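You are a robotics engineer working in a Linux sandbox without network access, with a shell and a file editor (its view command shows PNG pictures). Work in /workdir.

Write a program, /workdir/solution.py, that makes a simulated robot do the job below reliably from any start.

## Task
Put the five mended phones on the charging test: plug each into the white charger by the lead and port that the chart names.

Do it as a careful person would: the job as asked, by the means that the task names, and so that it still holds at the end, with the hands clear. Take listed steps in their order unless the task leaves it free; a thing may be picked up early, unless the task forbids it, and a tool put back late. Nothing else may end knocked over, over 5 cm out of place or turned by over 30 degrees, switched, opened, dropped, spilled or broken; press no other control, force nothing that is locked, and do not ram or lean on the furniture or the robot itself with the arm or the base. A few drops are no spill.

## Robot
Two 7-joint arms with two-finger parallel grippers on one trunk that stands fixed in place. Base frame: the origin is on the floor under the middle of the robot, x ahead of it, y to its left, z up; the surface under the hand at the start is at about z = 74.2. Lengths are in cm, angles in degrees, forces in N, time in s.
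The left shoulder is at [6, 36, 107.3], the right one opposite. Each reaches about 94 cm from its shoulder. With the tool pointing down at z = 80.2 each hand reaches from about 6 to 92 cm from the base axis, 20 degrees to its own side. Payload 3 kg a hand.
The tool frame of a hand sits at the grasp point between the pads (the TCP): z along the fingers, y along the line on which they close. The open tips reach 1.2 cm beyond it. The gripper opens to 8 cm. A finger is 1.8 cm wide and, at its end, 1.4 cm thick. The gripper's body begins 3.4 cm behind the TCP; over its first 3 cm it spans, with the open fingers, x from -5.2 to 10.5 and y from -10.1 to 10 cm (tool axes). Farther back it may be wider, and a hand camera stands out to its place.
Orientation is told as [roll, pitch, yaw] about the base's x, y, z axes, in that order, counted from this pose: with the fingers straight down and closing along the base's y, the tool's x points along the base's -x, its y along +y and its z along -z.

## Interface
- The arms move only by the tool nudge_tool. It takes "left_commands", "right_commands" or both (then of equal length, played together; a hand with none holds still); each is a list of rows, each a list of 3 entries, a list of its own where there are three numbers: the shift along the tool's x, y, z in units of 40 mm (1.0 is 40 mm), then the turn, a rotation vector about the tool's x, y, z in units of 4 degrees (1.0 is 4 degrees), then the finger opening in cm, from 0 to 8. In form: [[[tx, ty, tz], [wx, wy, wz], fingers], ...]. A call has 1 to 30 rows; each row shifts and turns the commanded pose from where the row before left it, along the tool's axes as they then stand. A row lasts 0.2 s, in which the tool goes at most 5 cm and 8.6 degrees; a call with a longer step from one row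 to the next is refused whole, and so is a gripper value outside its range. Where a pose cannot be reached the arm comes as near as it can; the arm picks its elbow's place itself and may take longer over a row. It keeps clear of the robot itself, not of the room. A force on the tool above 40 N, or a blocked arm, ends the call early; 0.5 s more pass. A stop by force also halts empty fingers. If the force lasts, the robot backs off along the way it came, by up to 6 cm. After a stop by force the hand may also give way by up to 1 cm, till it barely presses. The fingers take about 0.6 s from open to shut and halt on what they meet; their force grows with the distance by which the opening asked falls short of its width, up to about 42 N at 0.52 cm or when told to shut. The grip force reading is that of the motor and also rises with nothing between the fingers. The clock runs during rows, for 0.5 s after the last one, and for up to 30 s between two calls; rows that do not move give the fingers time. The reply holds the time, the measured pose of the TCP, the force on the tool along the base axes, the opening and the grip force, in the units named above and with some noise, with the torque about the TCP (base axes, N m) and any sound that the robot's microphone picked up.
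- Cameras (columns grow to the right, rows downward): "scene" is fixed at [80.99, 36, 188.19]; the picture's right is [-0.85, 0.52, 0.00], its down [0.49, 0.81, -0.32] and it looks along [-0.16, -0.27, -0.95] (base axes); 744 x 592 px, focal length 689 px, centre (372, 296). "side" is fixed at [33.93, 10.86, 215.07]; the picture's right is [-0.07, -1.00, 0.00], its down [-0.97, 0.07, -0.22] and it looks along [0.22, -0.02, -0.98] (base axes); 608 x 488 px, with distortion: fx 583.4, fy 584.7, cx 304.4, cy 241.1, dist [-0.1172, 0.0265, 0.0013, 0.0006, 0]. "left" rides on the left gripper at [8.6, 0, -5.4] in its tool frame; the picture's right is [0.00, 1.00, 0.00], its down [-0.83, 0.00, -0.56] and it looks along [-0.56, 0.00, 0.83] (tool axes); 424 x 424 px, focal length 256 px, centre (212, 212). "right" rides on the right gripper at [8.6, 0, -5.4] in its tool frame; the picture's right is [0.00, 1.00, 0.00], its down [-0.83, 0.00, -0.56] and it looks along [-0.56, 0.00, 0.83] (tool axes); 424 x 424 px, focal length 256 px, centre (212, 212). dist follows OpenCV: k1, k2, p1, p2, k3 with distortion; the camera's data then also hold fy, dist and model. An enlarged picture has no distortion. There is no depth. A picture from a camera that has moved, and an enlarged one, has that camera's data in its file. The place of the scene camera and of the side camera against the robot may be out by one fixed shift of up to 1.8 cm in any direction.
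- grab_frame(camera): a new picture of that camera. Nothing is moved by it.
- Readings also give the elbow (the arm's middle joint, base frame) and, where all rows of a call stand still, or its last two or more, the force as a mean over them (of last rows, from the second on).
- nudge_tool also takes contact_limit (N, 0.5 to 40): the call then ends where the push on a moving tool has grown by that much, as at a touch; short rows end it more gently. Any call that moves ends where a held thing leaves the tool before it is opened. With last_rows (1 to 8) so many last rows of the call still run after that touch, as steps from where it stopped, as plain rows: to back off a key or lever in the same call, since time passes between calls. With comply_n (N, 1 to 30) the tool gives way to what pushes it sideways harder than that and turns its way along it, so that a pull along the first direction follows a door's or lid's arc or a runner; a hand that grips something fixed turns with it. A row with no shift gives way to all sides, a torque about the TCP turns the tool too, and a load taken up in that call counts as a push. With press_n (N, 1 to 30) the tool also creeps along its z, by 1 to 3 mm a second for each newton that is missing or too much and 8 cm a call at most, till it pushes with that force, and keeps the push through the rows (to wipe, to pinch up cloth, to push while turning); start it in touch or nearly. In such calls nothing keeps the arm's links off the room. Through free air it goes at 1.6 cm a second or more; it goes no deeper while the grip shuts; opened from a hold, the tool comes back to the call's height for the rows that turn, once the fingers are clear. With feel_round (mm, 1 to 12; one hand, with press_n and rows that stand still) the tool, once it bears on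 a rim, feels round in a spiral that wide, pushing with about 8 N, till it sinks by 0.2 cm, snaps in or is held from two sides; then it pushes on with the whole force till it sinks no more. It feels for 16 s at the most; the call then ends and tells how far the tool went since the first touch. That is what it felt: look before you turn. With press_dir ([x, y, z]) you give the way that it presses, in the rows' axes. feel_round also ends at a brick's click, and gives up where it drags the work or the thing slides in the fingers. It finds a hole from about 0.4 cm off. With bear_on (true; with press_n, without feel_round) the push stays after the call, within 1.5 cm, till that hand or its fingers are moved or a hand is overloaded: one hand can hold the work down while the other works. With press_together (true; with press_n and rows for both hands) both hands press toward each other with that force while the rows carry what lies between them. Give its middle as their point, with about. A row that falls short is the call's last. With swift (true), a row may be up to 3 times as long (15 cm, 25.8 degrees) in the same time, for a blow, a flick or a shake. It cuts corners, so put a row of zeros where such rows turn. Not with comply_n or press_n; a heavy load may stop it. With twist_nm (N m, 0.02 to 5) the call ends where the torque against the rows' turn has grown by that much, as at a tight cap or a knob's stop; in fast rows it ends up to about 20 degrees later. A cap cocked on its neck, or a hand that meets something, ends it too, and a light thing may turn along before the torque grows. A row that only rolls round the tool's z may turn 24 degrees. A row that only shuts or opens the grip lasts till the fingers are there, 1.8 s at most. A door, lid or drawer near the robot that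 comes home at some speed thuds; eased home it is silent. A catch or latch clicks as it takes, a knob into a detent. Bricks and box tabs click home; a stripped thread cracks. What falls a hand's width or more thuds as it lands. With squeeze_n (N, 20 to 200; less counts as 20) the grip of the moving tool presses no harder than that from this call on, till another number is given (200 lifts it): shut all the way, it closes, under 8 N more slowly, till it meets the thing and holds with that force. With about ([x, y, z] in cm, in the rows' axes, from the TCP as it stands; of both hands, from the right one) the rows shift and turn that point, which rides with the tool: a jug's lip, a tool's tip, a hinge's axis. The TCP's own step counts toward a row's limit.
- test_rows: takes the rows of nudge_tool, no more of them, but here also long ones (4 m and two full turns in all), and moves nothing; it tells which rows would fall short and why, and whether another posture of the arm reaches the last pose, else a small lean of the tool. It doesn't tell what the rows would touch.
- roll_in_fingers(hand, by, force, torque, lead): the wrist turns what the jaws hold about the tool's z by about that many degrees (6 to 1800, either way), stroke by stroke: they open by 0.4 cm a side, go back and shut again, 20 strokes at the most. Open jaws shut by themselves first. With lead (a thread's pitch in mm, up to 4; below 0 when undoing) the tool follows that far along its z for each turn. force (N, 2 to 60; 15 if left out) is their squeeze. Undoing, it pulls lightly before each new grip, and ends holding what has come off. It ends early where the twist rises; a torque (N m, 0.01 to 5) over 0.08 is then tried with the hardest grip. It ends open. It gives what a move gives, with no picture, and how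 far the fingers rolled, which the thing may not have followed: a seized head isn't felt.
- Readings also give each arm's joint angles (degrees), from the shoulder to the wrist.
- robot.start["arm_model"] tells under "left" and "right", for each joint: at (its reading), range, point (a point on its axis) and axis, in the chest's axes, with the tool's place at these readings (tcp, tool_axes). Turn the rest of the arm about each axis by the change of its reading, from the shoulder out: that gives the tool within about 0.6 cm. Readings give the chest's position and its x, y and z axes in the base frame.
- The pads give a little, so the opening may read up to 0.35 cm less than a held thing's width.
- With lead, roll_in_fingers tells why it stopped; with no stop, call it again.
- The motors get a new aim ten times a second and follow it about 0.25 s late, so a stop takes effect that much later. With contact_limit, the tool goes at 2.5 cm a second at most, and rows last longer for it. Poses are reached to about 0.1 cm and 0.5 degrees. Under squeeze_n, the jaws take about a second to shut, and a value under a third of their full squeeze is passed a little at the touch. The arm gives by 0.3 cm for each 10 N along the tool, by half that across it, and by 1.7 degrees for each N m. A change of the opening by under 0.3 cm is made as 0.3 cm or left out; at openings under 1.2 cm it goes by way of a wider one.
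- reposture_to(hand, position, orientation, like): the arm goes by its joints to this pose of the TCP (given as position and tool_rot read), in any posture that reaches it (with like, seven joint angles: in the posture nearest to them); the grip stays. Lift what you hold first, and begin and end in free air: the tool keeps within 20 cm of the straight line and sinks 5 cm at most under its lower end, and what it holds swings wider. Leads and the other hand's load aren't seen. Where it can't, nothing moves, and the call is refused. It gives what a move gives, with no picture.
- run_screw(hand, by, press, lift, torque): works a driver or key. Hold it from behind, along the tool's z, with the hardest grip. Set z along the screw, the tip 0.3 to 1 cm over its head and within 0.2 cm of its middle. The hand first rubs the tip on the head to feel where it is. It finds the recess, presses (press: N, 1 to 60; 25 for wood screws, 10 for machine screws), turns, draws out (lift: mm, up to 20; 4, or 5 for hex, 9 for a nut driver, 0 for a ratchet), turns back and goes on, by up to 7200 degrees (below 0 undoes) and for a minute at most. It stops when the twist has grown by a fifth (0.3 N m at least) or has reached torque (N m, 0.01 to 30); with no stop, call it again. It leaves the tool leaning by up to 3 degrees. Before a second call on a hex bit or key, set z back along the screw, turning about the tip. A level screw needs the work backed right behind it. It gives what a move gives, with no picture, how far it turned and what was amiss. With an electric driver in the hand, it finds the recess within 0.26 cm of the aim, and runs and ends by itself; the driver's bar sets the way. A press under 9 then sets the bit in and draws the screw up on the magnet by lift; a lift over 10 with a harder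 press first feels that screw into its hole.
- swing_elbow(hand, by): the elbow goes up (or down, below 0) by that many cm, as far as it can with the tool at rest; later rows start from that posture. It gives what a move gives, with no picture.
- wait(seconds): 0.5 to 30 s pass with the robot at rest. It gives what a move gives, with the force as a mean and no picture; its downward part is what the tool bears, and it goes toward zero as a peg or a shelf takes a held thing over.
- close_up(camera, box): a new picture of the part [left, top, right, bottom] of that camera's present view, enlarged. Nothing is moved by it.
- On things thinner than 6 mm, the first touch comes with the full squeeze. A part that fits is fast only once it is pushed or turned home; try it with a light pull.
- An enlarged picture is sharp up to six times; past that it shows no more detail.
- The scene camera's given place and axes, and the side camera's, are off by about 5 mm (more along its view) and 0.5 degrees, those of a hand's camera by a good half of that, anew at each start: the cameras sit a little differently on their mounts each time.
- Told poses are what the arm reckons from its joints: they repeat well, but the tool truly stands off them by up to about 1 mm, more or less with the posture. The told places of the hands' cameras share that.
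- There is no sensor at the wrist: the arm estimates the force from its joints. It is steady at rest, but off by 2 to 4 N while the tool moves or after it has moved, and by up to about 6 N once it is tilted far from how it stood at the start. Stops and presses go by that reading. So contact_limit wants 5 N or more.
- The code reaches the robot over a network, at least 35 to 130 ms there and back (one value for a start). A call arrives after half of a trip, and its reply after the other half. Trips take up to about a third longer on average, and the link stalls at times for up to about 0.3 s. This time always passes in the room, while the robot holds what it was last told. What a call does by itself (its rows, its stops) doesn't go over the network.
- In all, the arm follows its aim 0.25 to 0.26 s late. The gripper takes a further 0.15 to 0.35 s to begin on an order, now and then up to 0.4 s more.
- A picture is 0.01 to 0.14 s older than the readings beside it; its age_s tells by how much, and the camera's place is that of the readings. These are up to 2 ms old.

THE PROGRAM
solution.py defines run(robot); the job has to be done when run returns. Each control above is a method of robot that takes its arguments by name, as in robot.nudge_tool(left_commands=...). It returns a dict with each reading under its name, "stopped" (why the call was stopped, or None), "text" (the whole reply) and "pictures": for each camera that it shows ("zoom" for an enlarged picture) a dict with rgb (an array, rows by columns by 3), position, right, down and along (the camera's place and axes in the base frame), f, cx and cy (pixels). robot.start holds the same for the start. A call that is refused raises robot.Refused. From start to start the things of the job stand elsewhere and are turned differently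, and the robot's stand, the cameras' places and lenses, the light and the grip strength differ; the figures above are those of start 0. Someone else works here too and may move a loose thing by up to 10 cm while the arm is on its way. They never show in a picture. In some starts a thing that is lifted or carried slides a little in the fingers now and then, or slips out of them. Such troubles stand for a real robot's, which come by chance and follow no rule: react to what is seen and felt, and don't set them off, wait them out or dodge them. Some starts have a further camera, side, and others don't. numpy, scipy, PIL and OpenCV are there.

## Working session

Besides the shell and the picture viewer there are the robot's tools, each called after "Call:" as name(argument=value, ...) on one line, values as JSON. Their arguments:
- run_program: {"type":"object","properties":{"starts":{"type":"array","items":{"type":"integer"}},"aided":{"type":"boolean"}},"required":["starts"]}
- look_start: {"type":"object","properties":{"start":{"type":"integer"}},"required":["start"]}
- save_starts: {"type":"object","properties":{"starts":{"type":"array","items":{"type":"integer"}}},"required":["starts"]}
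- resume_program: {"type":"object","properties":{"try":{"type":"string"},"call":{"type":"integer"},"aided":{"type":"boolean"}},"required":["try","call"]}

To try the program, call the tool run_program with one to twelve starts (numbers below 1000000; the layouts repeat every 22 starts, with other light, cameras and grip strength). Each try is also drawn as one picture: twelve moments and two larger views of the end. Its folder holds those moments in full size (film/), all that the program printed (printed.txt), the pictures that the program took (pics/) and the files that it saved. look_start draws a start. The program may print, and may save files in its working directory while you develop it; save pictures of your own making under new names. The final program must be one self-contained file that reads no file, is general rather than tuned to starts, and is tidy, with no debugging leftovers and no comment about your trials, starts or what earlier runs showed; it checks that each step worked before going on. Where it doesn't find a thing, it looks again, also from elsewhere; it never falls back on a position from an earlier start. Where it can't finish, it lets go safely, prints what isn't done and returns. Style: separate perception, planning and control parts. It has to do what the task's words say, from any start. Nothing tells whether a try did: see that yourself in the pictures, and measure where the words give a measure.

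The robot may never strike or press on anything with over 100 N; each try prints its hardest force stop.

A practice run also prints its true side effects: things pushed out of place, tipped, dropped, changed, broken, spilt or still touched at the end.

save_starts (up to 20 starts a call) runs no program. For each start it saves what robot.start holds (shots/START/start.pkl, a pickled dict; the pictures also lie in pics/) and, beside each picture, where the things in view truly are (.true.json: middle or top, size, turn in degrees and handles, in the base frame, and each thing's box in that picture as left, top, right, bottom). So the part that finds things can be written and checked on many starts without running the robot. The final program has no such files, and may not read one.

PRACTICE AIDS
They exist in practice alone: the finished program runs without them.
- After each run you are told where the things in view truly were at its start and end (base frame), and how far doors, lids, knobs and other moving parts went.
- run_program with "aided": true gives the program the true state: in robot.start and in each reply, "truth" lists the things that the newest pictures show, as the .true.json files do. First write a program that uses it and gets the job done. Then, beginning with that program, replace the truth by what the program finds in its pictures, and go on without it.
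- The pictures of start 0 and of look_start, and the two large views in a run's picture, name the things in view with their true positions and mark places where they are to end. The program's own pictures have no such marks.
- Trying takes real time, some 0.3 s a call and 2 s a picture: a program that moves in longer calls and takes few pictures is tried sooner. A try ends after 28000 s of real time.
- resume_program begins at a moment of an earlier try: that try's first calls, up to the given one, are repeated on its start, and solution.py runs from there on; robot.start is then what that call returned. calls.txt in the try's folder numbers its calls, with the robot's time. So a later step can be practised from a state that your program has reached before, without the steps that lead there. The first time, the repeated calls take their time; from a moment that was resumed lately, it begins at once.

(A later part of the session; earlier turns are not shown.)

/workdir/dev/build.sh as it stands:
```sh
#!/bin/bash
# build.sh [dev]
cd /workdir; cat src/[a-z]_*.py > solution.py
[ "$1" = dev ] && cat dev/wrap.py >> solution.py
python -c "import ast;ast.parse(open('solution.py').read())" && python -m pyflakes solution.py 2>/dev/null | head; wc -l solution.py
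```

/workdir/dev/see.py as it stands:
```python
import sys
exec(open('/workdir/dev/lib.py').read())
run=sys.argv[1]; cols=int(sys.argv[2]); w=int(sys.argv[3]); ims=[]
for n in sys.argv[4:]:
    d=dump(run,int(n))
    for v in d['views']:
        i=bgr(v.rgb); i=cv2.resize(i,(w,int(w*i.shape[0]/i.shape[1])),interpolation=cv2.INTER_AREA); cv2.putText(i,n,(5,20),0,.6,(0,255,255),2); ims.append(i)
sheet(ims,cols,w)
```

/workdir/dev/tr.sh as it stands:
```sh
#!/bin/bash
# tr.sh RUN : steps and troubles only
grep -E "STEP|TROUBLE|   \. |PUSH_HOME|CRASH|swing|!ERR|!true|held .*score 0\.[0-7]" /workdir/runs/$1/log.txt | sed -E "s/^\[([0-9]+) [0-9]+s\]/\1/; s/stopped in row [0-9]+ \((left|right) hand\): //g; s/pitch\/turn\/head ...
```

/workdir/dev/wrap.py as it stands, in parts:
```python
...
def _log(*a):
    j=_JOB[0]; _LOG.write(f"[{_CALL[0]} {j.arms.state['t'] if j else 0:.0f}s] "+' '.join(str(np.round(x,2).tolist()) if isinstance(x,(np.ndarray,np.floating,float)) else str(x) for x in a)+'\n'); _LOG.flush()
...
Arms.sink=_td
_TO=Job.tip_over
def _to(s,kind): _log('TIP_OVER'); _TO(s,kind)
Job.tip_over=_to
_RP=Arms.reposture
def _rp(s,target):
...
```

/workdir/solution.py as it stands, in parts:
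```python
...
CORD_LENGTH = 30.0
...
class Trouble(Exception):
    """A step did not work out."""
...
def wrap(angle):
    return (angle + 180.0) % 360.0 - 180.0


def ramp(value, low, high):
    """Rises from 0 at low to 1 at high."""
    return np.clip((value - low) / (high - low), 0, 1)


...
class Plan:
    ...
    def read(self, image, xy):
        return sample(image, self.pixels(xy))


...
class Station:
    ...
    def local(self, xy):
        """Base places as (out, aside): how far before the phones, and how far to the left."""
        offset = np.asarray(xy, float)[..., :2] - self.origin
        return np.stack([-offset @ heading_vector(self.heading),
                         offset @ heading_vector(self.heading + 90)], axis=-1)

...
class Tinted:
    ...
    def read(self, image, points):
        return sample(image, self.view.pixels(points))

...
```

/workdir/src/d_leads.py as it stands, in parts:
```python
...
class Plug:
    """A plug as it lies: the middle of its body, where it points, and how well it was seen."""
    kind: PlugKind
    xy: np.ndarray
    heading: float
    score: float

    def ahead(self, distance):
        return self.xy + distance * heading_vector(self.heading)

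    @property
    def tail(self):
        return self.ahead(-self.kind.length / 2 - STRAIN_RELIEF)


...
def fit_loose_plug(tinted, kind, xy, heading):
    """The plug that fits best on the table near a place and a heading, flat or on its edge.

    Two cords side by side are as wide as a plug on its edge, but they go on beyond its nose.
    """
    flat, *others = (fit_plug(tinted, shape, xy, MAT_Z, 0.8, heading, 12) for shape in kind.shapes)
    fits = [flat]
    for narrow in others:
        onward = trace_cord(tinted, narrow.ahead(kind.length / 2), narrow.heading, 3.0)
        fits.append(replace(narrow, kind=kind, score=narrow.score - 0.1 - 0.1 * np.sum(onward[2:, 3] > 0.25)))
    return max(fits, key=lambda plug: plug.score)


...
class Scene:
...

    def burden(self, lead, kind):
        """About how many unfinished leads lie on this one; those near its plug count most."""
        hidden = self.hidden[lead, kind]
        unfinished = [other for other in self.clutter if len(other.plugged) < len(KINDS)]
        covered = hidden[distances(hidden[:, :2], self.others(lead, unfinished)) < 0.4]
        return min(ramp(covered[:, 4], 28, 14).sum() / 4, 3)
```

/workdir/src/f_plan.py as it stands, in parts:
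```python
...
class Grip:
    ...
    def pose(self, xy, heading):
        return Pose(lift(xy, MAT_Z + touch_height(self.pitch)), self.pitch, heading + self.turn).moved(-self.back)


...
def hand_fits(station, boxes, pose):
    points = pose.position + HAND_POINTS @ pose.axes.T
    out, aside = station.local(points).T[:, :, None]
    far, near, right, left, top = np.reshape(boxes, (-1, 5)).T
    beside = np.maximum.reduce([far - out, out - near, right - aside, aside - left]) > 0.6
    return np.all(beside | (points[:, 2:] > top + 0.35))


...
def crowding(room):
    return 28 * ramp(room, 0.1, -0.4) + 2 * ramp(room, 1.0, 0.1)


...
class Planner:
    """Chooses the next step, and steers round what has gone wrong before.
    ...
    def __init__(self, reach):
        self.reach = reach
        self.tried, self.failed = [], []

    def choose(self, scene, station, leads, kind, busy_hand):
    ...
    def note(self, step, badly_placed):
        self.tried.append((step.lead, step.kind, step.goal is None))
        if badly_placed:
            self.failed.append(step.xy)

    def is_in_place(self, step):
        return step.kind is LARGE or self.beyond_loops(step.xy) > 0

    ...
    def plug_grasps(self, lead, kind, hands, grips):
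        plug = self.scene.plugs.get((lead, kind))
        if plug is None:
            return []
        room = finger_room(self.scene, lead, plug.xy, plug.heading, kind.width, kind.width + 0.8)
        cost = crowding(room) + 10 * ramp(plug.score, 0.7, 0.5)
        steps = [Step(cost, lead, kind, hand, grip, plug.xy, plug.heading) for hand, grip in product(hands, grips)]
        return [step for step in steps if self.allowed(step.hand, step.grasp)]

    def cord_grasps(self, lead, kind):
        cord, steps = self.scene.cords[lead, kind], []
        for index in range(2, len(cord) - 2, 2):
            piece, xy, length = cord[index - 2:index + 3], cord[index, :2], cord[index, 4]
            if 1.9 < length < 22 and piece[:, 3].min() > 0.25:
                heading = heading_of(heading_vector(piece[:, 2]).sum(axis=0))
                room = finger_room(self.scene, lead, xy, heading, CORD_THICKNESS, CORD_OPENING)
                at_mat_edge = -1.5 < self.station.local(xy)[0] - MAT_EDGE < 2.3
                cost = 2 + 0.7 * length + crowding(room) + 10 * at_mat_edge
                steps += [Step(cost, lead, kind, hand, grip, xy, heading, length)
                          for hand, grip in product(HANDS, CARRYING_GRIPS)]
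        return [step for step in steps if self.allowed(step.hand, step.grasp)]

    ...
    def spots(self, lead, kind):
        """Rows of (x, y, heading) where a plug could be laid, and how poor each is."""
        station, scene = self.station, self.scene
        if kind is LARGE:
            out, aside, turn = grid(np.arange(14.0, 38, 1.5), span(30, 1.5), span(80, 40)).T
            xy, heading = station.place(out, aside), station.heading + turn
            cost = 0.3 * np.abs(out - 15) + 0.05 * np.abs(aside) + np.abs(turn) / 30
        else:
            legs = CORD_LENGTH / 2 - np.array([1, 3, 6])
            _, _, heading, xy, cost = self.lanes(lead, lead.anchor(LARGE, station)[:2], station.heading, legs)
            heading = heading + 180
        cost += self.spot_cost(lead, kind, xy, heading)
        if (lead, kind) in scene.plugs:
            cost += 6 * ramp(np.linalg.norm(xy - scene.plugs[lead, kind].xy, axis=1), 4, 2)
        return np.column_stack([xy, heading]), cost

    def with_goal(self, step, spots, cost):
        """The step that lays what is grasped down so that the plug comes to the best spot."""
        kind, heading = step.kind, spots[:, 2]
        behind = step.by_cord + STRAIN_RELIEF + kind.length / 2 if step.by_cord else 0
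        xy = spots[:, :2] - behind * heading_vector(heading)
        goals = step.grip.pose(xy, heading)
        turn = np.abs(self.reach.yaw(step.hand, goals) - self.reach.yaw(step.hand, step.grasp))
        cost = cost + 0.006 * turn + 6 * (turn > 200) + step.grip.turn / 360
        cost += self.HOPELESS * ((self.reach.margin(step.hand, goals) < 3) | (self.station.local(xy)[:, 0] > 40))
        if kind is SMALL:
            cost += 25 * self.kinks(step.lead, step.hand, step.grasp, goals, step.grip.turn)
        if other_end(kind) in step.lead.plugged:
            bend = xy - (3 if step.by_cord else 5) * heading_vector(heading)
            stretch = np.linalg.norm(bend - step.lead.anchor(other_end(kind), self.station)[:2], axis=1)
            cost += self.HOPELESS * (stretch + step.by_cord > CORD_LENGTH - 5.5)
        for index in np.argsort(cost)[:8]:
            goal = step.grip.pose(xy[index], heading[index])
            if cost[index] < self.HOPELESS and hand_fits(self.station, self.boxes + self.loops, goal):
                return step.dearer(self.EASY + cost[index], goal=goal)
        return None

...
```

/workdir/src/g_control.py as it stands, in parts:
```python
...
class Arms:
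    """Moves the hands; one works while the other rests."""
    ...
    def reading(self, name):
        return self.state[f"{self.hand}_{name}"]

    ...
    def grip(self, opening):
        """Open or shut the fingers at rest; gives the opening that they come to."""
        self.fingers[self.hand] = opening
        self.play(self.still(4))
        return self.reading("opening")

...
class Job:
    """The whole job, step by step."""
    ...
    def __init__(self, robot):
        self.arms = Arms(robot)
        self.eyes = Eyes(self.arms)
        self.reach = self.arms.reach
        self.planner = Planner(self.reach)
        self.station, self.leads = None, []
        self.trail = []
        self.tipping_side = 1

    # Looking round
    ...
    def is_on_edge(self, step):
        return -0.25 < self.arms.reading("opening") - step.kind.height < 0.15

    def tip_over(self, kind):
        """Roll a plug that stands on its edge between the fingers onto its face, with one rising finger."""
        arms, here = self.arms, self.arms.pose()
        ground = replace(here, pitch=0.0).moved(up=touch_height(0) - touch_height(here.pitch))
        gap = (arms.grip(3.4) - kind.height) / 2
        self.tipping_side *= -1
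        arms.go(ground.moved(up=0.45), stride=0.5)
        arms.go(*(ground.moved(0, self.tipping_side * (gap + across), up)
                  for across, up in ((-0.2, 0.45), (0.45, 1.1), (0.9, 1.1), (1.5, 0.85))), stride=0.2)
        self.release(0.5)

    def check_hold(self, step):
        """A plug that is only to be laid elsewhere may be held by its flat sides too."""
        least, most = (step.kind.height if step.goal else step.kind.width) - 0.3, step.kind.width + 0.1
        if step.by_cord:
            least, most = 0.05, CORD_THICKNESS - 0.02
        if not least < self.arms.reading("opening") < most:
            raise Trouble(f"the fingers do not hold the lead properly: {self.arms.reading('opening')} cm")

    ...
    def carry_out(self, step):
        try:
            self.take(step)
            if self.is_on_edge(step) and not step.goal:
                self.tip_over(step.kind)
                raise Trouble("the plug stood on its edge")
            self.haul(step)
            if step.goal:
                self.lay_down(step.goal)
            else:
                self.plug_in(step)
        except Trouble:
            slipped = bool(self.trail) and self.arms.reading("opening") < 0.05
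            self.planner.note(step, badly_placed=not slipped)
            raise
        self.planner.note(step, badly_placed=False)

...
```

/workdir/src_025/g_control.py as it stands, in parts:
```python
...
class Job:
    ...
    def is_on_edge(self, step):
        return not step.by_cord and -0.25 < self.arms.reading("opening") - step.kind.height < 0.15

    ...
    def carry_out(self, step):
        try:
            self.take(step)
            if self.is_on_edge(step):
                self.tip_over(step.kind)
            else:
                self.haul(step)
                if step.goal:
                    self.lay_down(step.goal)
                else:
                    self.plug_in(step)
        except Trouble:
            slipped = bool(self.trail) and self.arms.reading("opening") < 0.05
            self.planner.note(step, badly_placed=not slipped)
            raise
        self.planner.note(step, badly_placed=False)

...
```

```bash
cd /workdir; cp -r src src_033; python - <<'E'
import re
p='src/f_plan.py'; s=open(p).read()
s=s.replace("        self.tried, self.failed = [], []\n","        self.tried, self.failed, self.upended = [], [], []\n")
s=s.replace('''    def is_in_place(self, step):''','''    def unkinking(self, step):
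        """The step that lays a plug, found on its edge, far off, where its cord takes another shape; or None."""
        self.upended.append((step.lead, step.xy))
        return self.with_goal(replace(step, way=()), *self.spots(step.lead, step.kind))

    def is_in_place(self, step):''')
s=s.replace('''            cost += 6 * ramp(np.linalg.norm(xy - scene.plugs[lead, kind].xy, axis=1), 4, 2)
''','''            cost += 6 * ramp(np.linalg.norm(xy - scene.plugs[lead, kind].xy, axis=1), 4, 2)
        for owner, place in self.upended:
            cost += 20 * (owner is lead) * ramp(np.linalg.norm(xy - place, axis=1), 16, 4)
''')
open(p,'w').write(s)
p='src/g_control.py'; s=open(p).read()
a=s.index('    def tip_over(self, kind):'); b=s.index('    def check_hold(self, step):')
s=s[:a]+s[b:]
s=s.replace("        self.tipping_side = 1\n","")
s=s.replace('''            if self.is_on_edge(step) and not step.goal:
                self.tip_over(step.kind)
                raise Trouble("the plug stood on its edge")
''','''            if self.is_on_edge(step):
                step = self.planner.unkinking(step) or step
''')
s=s.replace('''        return -0.25 < self.arms.reading("opening") - step.kind.height < 0.15''','''        return not step.by_cord and -0.25 < self.arms.reading("opening") - step.kind.height < 0.15''')
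open(p,'w').write(s)
p='dev/wrap.py'; s=open(p).read()
a=s.index('_TO=Job.tip_over'); b=s.index('_RP=Arms.reposture')
s=s[:a]+'''_TO=Planner.unkinking
def _to(s,step):
    r=_TO(s,step); _log('STEP UNKINK',r and (s.station.local(r.goal.position).round(1).tolist(),round(wrap(r.goal.yaw-r.grip.turn)),round(float(r.cost-step.cost),1))); return r
Planner.unkinking=_to
'''+s[b:]
open(p,'w').write(s)
E
dev/build.sh dev; echo "Job.check_plugs=lambda s,k: True" >> solution.py; python dev/mkres.py 024_start57 64 7
```

```text
2034 solution.py
call 730
```

Call:
resume_program(try="024_start57", call=730, aided=true)

```text
start 57: the program ran to its end; ended at 1788 s after 193 calls; force stops 0; side effects: none; picture: runs/034_start57/film.png
truly, at the start (base frame, cm): green lead middle [70.3, 23.6, 74.4]; large green plug middle [65.3, 14.4, 74.6], turned 164.0 degrees; oval green plug middle [69.6, 13.2, 74.5], turned 164.0 degrees; red lead middle [57.6, 22.9, 74.4]; large red plug middle [52.1, 14.0, 74.4], turned 161.0 degrees; small red plug middle [56.3, 12.6, 74.5], turned 161.0 degrees; yellow lead middle [59.9, -15.6, 74.4]; large yellow plug middle [54.2, -6.6, 74.6], turned 11.0 degrees; oval yellow plug middle [58.5, -5.8, 74.5], turned 11.0 degrees; white lead middle [53.6, -22.2, 74.3]; large white plug middle [51.2, -12.0, 74.4], turned 1.0 degrees; small white plug middle [55.5, -12.0, 74.5], turned 2.0 degrees; blue lead middle [74.4, -27.6, 74.4]; large blue plug middle [67.7, -19.5, 74.6], turned 27.0 degrees; oval blue plug middle [71.7, -17.5, 74.5], turned 27.0 degrees; main board middle [62.5, -44.3, 75.6], turned -90.0 degrees
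truly, at the end (base frame, cm): green lead middle [64.5, 9.5, 76.5]; large green plug middle [69.7, 2.6, 76.4], turned 90.0 degrees; oval green plug middle [75.5, 14.2, 80.0], turned 90.0 degrees; red lead middle [63.5, 3.0, 76.3]; large red plug middle [69.7, -4.6, 76.4], turned -90.0 degrees; small red plug middle [75.4, 6.7, 80.0], turned -90.0 degrees; yellow lead middle [63.7, -0.7, 76.4]; large yellow plug middle [69.7, 6.2, 76.4], turned -90.0 degrees; oval yellow plug middle [75.5, -1.0, 80.0], turned -90.0 degrees; white lead middle [59.7, -13.1, 75.8]; large white plug middle [69.7, -8.2, 76.5], turned -90.0 degrees; small white plug middle [68.0, -20.8, 74.8], turned -129.0 degrees; blue lead middle [66.5, -9.1, 77.0]; large blue plug middle [69.7, -1.0, 76.4], turned -90.0 degrees; oval blue plug middle [75.4, -16.1, 80.0], turned -90.0 degrees
Trying again: the fingers do not hold the lead properly: 0.61 cm
Trying again: the fingers do not hold the lead properly: 0.61 cm
Trying again: the fingers do not hold the lead properly: 0.61 cm
Trying again: the fingers do not hold the lead properly: 0.61 cm
Not done: the small plug of the lead for phone 4 from the left.
```

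```bash
cd /workdir; dev/tr.sh 034_start57; grep -c . runs/034_start57/log.txt; grep -E "SCENE" runs/034_start57/log.txt | cut -c1-120
```

```text
22 STEP wSl cost 0.4 at [37.2,-9.1] pth -15 0 160  
24   swing left [-25,-53,37,164,32,67,-14] 0.0 []
32 STEP UNKINK ([27.9,-21.6],-110,11.1)
52 STEP wSl cost 3 at [28.2,-22.5] pth -15 0 -127  
59 STEP UNKINK None
59 TROUBLE the fingers do not hold the lead properly: 0.6 cm
76 STEP wSl cost 18 at [28.1,-22.5] pth -15 0 -127  
83 STEP UNKINK None
83 TROUBLE the fingers do not hold the lead properly: 0.6 cm
100 STEP wSr cost 20.1 cord 2 at [25.5,-19.4] pth 0 180 -133 goal ([15,-25.9],-65) 
128 STEP wSr cost 9 at [13.1,-29.4] pth -15 0 -81  
134 STEP UNKINK None
134 TROUBLE the fingers do not hold the lead properly: 0.6 cm
151 STEP wSr cost 24 at [13.0,-29.4] pth -15 0 -82  
157 STEP UNKINK None
157 TROUBLE the fingers do not hold the lead properly: 0.6 cm
174 STEP wSr cost 24.3 cord 2 at [13.4,-25.4] pth 0 180 -88 goal ([25.4,6.1],-180) 
190   swing right [-20,-40,0,108,0,112,-20] 0.1 [heard: thud]
40
[22 1520s] SCENE d001 wS(37,-9,160|0.80) cpu2.6
[52 1571s] SCENE d003 wS(28,-23,-127|0.73) cpu2.6
[76 1602s] SCENE d005 wS(28,-23,-127|0.74) cpu2.8
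[100 1634s] SCENE d007 wS(28,-23,-127|0.72) cpu3.0
[128 1682s] SCENE d009 wS(13,-29,-81|0.80) cpu2.6
[151 1710s] SCENE d011 wS(13,-29,-82|0.79) cpu2.7
[174 1738s] SCENE d013 wS(13,-30,-81|0.79) cpu2.7
```

```bash
cd /workdir; tail -8 runs/034_start57/log.txt | cut -c1-200; cat dev/crop.py; python dev/see.py 034_start57 3 520 1 3 9 13
```

```text
[157 1726s] STEP UNKINK None
[157 1726s] TROUBLE the fingers do not hold the lead properly: 0.61 cm
[174 1738s] SCENE d013 wS(13,-30,-81|0.79) cpu2.7
[174 1738s] STEP white small right cost 24.35 cord 2.0 at [13.46, -25.48] pitch/turn/head 0.0 180.0 -88 goal ([25.4, 6.1], -180) way []
[176 1746s]   aim d014
[180 1754s]   grip 0.22 37.0
[190 1788s]   swing right [-20.0, -40.0, 0.0, 108.0, 0.0, 112.0, -20.0] 0.12 ['heard: thud']
[190 1788s] END real 142 cpu 23 elbow 18.3
exec(open('/workdir/dev/lib.py').read())
# crop.py run out aside half n n n : plan-view crops of scene dumps
run=sys.argv[1]; o,a,h=map(float,sys.argv[2:5]); ims=[]
for n in sys.argv[5:]:
    d=dump(run,int(n)); st=d['station']; c=st.place(o,a)
    pl=Plan(d['view'],MAT_Z+.5,c-h,c+h,400/(2*h)); i=bgr(pl.rgb); cv2.putText(i,n,(5,20),0,.6,(0,255,255),2); ims.append(i)
sheet(ims,4,400)
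```

View /workdir/v/t.png

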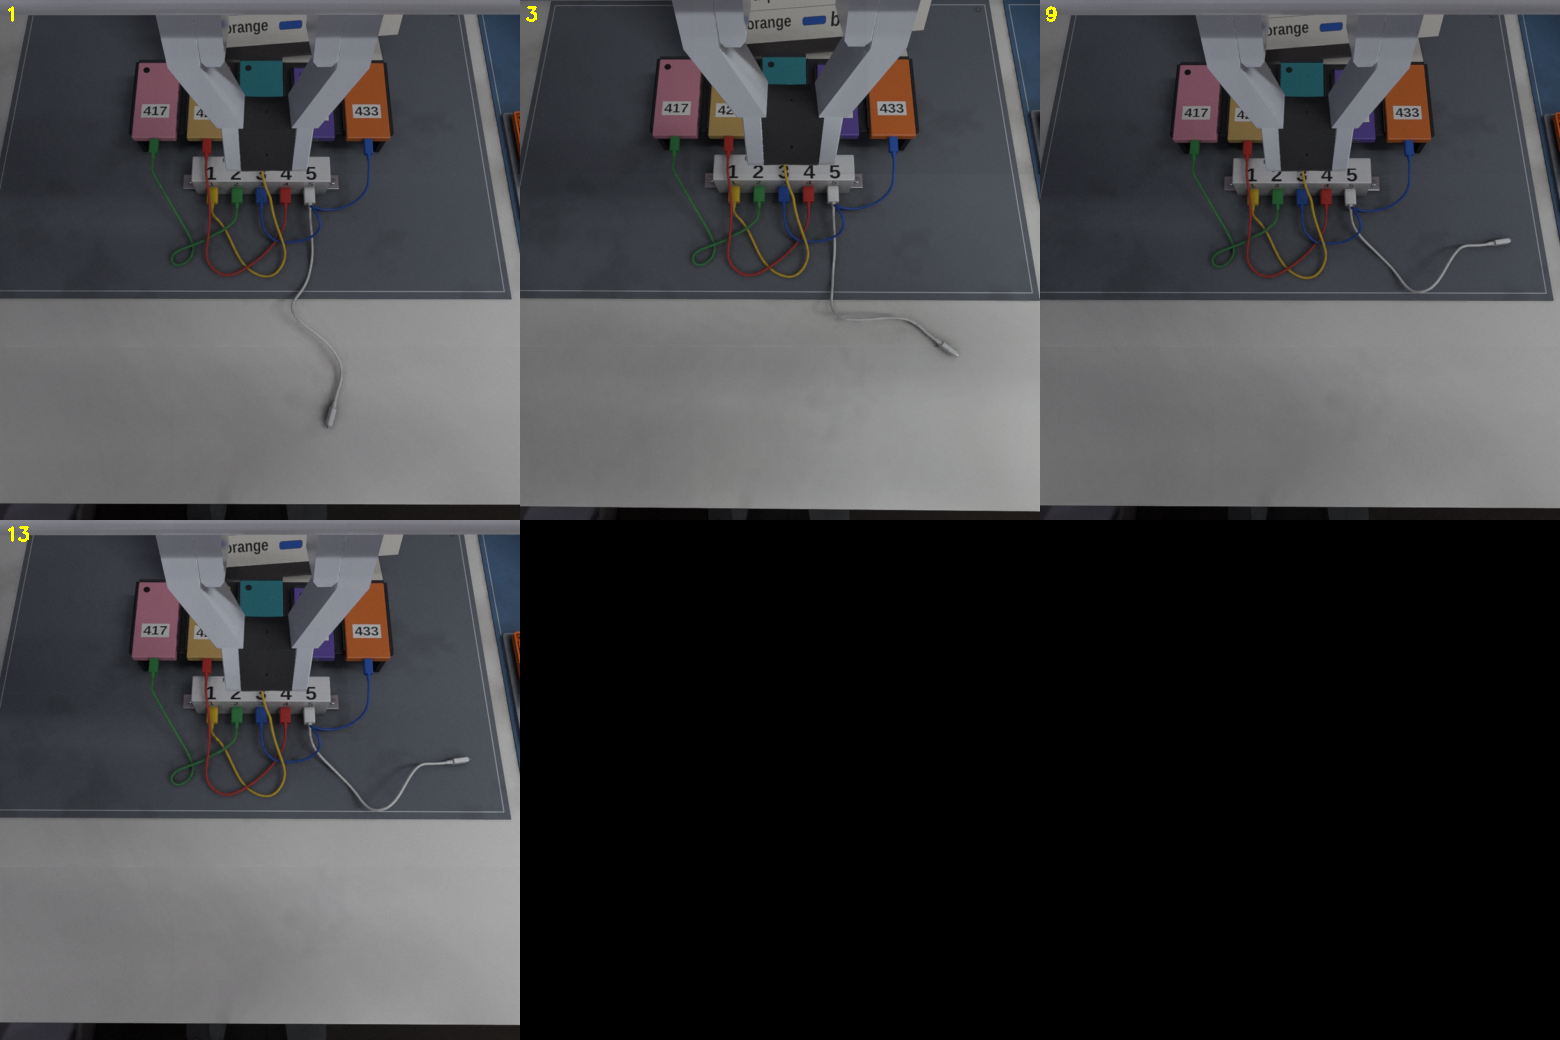

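```bash
cd /workdir; python - <<'E'
p='src/d_leads.py'; s=open(p).read()
s=s.replace('''    score: float

    def ahead''','''    score: float
    on_edge: bool = False

    def ahead''')
s=s.replace('''        fits.append(replace(narrow, kind=kind, score=narrow.score - 0.1 - 0.1 * np.sum(onward[2:, 3] > 0.25)))''','''        doubt = 0.1 + 0.1 * np.sum(onward[2:, 3] > 0.25)
        fits.append(replace(narrow, kind=kind, score=narrow.score - doubt, on_edge=True))''')
s=s.replace('''    def burden(self, lead, kind):''','''    def kink(self, lead, kind):
        """How far from its plug the near half of a cord bends most sharply."""
        cord = self.cords[lead, kind]
        near = cord[cord[:, 4] < CORD_LENGTH / 2 - 2]
        return near[3 + np.argmax(np.abs(near[6:, 2] - near[:-6, 2])), 4] if len(near) > 6 else 0.0

    def burden(self, lead, kind):''')
open(p,'w').write(s)
p='src/f_plan.py'; s=open(p).read()
s=s.replace('''        cost = crowding(room) + 10 * ramp(plug.score, 0.7, 0.5)
''','''        cost = crowding(room) + 10 * ramp(plug.score, 0.7, 0.5) + 30 * self.is_kinked(lead, kind)
''')
s=s.replace('''        cord, steps = self.scene.cords[lead, kind], []
''','''        cord, steps = self.scene.cords[lead, kind], []
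        best = self.scene.kink(lead, kind) if self.is_kinked(lead, kind) else 0
''')
s=s.replace("cost = 2 + 0.7 * length + crowding(room)","cost = 2 + 0.7 * abs(length - best) + crowding(room)")
s=s.replace('''    def is_in_place(self, step):''','''    def is_kinked(self, lead, kind):
        """Whether a plug that was felt to be on its edge looks so still; its cord is then taken at the kink."""
        plug = self.scene.plugs.get((lead, kind))
        return (plug is None or plug.on_edge) and any(owner is lead for owner, _ in self.upended)

    def is_in_place(self, step):''')
s=s.replace("for index in np.argsort(cost)[:8]:\n            goal = step.grip.pose(xy[index], heading[index])\n            if cost[index] < self.HOPELESS and hand_fits(","for index in np.argsort(cost)[:min(np.sum(cost < self.HOPELESS), 40)]:\n            goal = step.grip.pose(xy[index], heading[index])\n            if hand_fits(")
open(p,'w').write(s)
E
dev/build.sh dev; echo "Job.check_plugs=lambda s,k: True" >> solution.py; python dev/mkres.py 024_start57 64 7
```

```text
2048 solution.py
call 730
```

Call:
resume_program(try="024_start57", call=730, aided=true)

```text
start 57: the program ran to its end; ended at 1854 s after 255 calls; force stops 0; side effects: none; picture: runs/035_start57/film.png
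truly, at the start (base frame, cm): green lead middle [70.3, 23.6, 74.4]; large green plug middle [65.3, 14.4, 74.6], turned 164.0 degrees; oval green plug middle [69.6, 13.2, 74.5], turned 164.0 degrees; red lead middle [57.6, 22.9, 74.4]; large red plug middle [52.1, 14.0, 74.4], turned 161.0 degrees; small red plug middle [56.3, 12.6, 74.5], turned 161.0 degrees; yellow lead middle [59.9, -15.6, 74.4]; large yellow plug middle [54.2, -6.6, 74.6], turned 11.0 degrees; oval yellow plug middle [58.5, -5.8, 74.5], turned 11.0 degrees; white lead middle [53.6, -22.2, 74.3]; large white plug middle [51.2, -12.0, 74.4], turned 1.0 degrees; small white plug middle [55.5, -12.0, 74.5], turned 2.0 degrees; blue lead middle [74.4, -27.6, 74.4]; large blue plug middle [67.7, -19.5, 74.6], turned 27.0 degrees; oval blue plug middle [71.7, -17.5, 74.5], turned 27.0 degrees; main board middle [62.5, -44.3, 75.6], turned -90.0 degrees
truly, at the end (base frame, cm): green lead middle [64.5, 9.5, 76.5]; large green plug middle [69.7, 2.6, 76.4], turned 90.0 degrees; oval green plug middle [75.5, 14.2, 80.0], turned 90.0 degrees; red lead middle [63.5, 2.9, 76.4]; large red plug middle [69.7, -4.6, 76.4], turned -90.0 degrees; small red plug middle [75.4, 6.7, 80.0], turned -90.0 degrees; yellow lead middle [63.6, -0.4, 76.4]; large yellow plug middle [69.7, 6.2, 76.4], turned -90.0 degrees; oval yellow plug middle [75.5, -1.0, 80.0], turned -90.0 degrees; white lead middle [55.2, -13.0, 76.1]; large white plug middle [69.7, -8.2, 76.4], turned -89.0 degrees; small white plug middle [44.7, -22.8, 74.6], turned -66.0 degrees; blue lead middle [66.4, -9.2, 76.9]; large blue plug middle [69.7, -1.0, 76.4], turned -90.0 degrees; oval blue plug middle [75.4, -16.1, 80.0], turned -90.0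 degrees
Trying again: the fingers do not hold the lead properly: 0.0 cm
Not done: the small plug of the lead for phone 4 from the left.
```

```bash
cd /workdir; dev/tr.sh 035_start57; grep -E "SCENE|END" runs/035_start57/log.txt | cut -c1-120
```

```text
22 STEP wSl cost 0.4 at [37.2,-9.1] pth -15 0 160  
24   swing left [-25,-53,37,164,31,67,-14] 0.0 []
32 STEP UNKINK ([27.9,-21.6],-110,11.1)
52 STEP wSl cost 17.4 cord 4 at [24.4,-17.8] pth 0 0 -115 goal ([23,-18.7],-93) 
79 STEP wSl cost 29.3 cord 5 at [20.6,-19.1] pth 0 0 -89 goal ([26,-17],-113) 
105 SCENE d007 wS(-) !true [ 31.4 -23.4] z74.6 t90
117 SCENE d008 wS(-) !true [ 31.4 -23.4] z74.6 t90
130 STEP wSl cost 22.4 cord 3 at [26.9,-20.9] pth 0 0 -148 goal ([24.5,-17.9],-100) 
132   swing left [-25,-53,37,164,32,67,-14] 0.0 []
159 STEP wSl cost 26.4 cord 5 at [20.4,-19.2] pth 0 0 -97 goal ([26,-17],-113) 
186 SCENE d013 wS(-) !true [ 32.2 -21.8] z74.6 t90
198 SCENE d014 wS(-) !true [ 32.2 -21.8] z74.6 t90
211 STEP wSr cost 28.8 cord 6 at [25.3,-18.0] pth -15 180 -116 goal ([25.5,-14.8],-110) 
217 TROUBLE the fingers do not hold the lead properly: 0 cm
234 STEP wSl cost 31.8 cord 3 at [27.1,-20.5] pth 0 0 -163 goal ([24.5,-17.9],-100) 
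236   swing left [-25,-54,37,164,32,67,-14] 0.0 []
[22 1520s] SCENE d001 wS(37,-9,160|0.80) cpu2.5
[52 1572s] SCENE d003 wS(28,-23,-127|0.73) cpu2.7
[79 1614s] SCENE d005 wS(24,-25,-116|0.65) cpu3.1
[105 1657s] SCENE d007 wS(-) !true [ 31.4 -23.4] z74.6 t90 cpu2.2
[117 1664s] SCENE d008 wS(-) !true [ 31.4 -23.4] z74.6 t90 cpu2.3
[130 1674s] SCENE d009 wS(31,-23,-150|0.78) cpu2.5
[159 1720s] SCENE d011 wS(25,-25,-128|0.57) cpu2.6
[186 1763s] SCENE d013 wS(-) !true [ 32.2 -21.8] z74.6 t90 cpu1.9
[198 1769s] SCENE d014 wS(-) !true [ 32.2 -21.8] z74.6 t90 cpu1.9
[211 1780s] SCENE d015 wS(32,-22,-158|0.76) cpu2.3
[234 1809s] SCENE d017 wS(32,-22,-160|0.68) cpu2.4
[252 1854s] END real 192 cpu 35 elbow 18.3
```

```bash
cd /workdir; python - <<'E'
p='src/f_plan.py'; s=open(p).read()
s=s.replace('''            self.failed.append(step.xy)
''','''            self.failed.append(step.xy)
        elif step.goal and self.is_kinked(step.lead, step.kind):
            self.upended.append((step.lead, step.goal.position[:2]))
''')
open(p,'w').write(s)
E
dev/build.sh dev; echo "Job.check_plugs=lambda s,k: True" >> solution.py; python dev/mkres.py 024_start57 64 8
```

```text
2050 solution.py
call 730
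```

Call:
resume_program(try="024_start57", call=730, aided=true)

```text
start 57: the program ran to its end; ended at 1913 s after 219 calls; force stops 0; side effects: none; picture: runs/036_start57/film.png
truly, at the start (base frame, cm): green lead middle [70.3, 23.6, 74.4]; large green plug middle [65.3, 14.4, 74.6], turned 164.0 degrees; oval green plug middle [69.6, 13.2, 74.5], turned 164.0 degrees; red lead middle [57.6, 22.9, 74.4]; large red plug middle [52.1, 14.0, 74.4], turned 161.0 degrees; small red plug middle [56.3, 12.6, 74.5], turned 161.0 degrees; yellow lead middle [59.9, -15.6, 74.4]; large yellow plug middle [54.2, -6.6, 74.6], turned 11.0 degrees; oval yellow plug middle [58.5, -5.8, 74.5], turned 11.0 degrees; white lead middle [53.6, -22.2, 74.3]; large white plug middle [51.2, -12.0, 74.4], turned 1.0 degrees; small white plug middle [55.5, -12.0, 74.5], turned 2.0 degrees; blue lead middle [74.4, -27.6, 74.4]; large blue plug middle [67.7, -19.5, 74.6], turned 27.0 degrees; oval blue plug middle [71.7, -17.5, 74.5], turned 27.0 degrees; main board middle [62.5, -44.3, 75.6], turned -90.0 degrees
truly, at the end (base frame, cm): green lead middle [64.5, 9.5, 76.5]; large green plug middle [69.7, 2.6, 76.4], turned 90.0 degrees; oval green plug middle [75.5, 14.2, 80.0], turned 90.0 degrees; red lead middle [63.5, 3.0, 76.3]; large red plug middle [69.7, -4.6, 76.4], turned -90.0 degrees; small red plug middle [75.4, 6.7, 80.0], turned -90.0 degrees; yellow lead middle [63.7, -0.7, 76.4]; large yellow plug middle [69.7, 6.2, 76.4], turned -90.0 degrees; oval yellow plug middle [75.5, -1.0, 80.0], turned -90.0 degrees; white lead middle [63.9, -11.1, 77.1]; large white plug middle [69.7, -8.2, 76.4], turned -90.0 degrees; small white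 plug middle [75.4, -8.5, 80.1], turned -90.0 degrees; blue lead middle [66.5, -9.1, 77.0]; large blue plug middle [69.7, -1.0, 76.4], turned -90.0 degrees; oval blue plug middle [75.4, -16.1, 80.0], turned -90.0 degrees
Trying again: the fingers do not hold the lead properly: 0.61 cm
Trying again: the plug sits badly in the fingers
All five phones are plugged in as the chart says.
```

```bash
cd /workdir; dev/tr.sh 036_start57; grep -E "SCENE|END" runs/036_start57/log.txt | cut -c1-120
```

```text
22 STEP wSl cost 0.4 at [37.2,-9.1] pth -15 0 161  
24   swing left [-25,-54,37,164,32,67,-14] 0.0 []
32 STEP UNKINK ([27.9,-21.6],-110,11.2)
52 STEP wSr cost 18.9 cord 4 at [24.4,-17.8] pth -15 180 -115 goal ([16.2,-22.7],-62) 
80 STEP wSr cost 24.0 cord 2 at [14.2,-23.8] pth -15 180 -86 goal ([25.7,6.1],-180) 
107 STEP wSr cost 3 at [12.3,-19.5] pth -15 0 -46  
129 TROUBLE the fingers do not hold the lead properly: 0.6 cm
151 STEP wSr cost 18 at [12.6,-20.5] pth -15 0 -30  
166 TROUBLE the plug sits badly in the fingers
188 STEP wSr cost 33 at [12.5,-20.8] pth -15 0 -24  
[22 1520s] SCENE d001 wS(37,-9,161|0.80) cpu2.5
[52 1571s] SCENE d003 wS(28,-23,-127|0.72) cpu3.0
[80 1622s] SCENE d005 wS(14,-28,-80|0.79) cpu3.0
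[107 1675s] SCENE d007 wS(12,-20,-46|0.99) cpu3.1
[151 1764s] SCENE d011 wS(13,-21,-30|0.99) cpu3.5
[188 1839s] SCENE d015 wS(13,-21,-24|0.99) cpu3.8
[216 1913s] END real 264 cpu 37 elbow 18.4
```

```bash
cd /workdir; ALL=1 W=190 dev/lg.sh 036_start57 12 60 | grep -v SCENE; sed -n '80,110p' runs/036_start57/calls.txt | cut -c1-130
```

```text
80 STEP white small right cost 24.01 cord 2 at [14.24,-23.89] pth -15 180 -86 goal ([25.7,6.1],-180) 
107 STEP white small right cost 3 at [12.37,-19.54] pth -15 0 -46  
109   aim d008 err [0.02,0.05] -2 z 74.8 tilt 90
113   grip 1.08 37.4
121   port d009 [76.09,-8.54,80.01] moved [0.4,0.08,-0.04] score 0.97
122   held d010 [0.35,0.73] up -11.5 roll 0 score 0.97 true [0.04,0.15] up 0
129   seat False off [-1.07,0.04,-0.06] pushes 1.37 1.37
129 TROUBLE the fingers do not hold the lead properly: 0.61 cm
151 STEP white small right cost 18 at [12.63,-20.58] pth -15 0 -30  
153   aim d012 err [-0.04,0.04] 1 z 74.7 tilt 89
157   grip 1.15 36.6
165   port d013 [76.09,-8.54,80] moved [0.4,0.08,-0.05] score 0.98
166   held d014 [0.13,0.19] up -2 roll 24 score 0.94 true [-0.03,0.24] up -1
166 TROUBLE the plug sits badly in the fingers
188 STEP white small right cost 33 at [12.53,-20.84] pth -15 0 -24  
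190   aim d016 err [-0.06,-0.08] -1 z 74.8 tilt 85
194   grip 1.15 37.7
202   port d017 [76.14,-8.55,79.98] moved [0.45,0.07,-0.07] score 0.98
203   held d018 [0.09,0.21] up -4.5 roll 21 score 0.92 true [-0,0.22] up -4
210   seat True off [0.05,-0.02,0.04] pushes 1.71 1.15s
211   home 1.51s [74.4,-8.86,80.86]
216 END real 264 cpu 37 elbow 18.4
80 128.1 s close_up
81 128.2 s close_up
82 128.3 s close_up
83 128.4 s close_up
84 136.1 s reposture_to
85 140.1 s nudge_tool
86 140.2 s close_up
87 142.1 s nudge_tool
88 143.8 s nudge_tool
89 146.7 s nudge_tool
90 147.7 s nudge_tool
91 149.5 s nudge_tool
92 160.9 s nudge_tool
93 166.4 s nudge_tool
94 171.8 s nudge_tool
95 182.7 s nudge_tool
96 183.5 s nudge_tool
97 192.3 s nudge_tool
98 192.4 s close_up
99 196.2 s nudge_tool
100 196.3 s close_up
101 198.6 s nudge_tool
102 198.7 s close_up
103 198.9 s close_up
104 201.4 s nudge_tool
105 202.6 s nudge_tool
106 203.6 s nudge_tool
107 204.6 s nudge_tool
108 210.0 s nudge_tool
109 213.4 s nudge_tool
110 215.0 s nudge_tool
```

```bash
cd /workdir; rm -rf runs/03[0-6]*/pics; dev/build.sh dev; cp -r src src_037
```

```text
2050 solution.py
```

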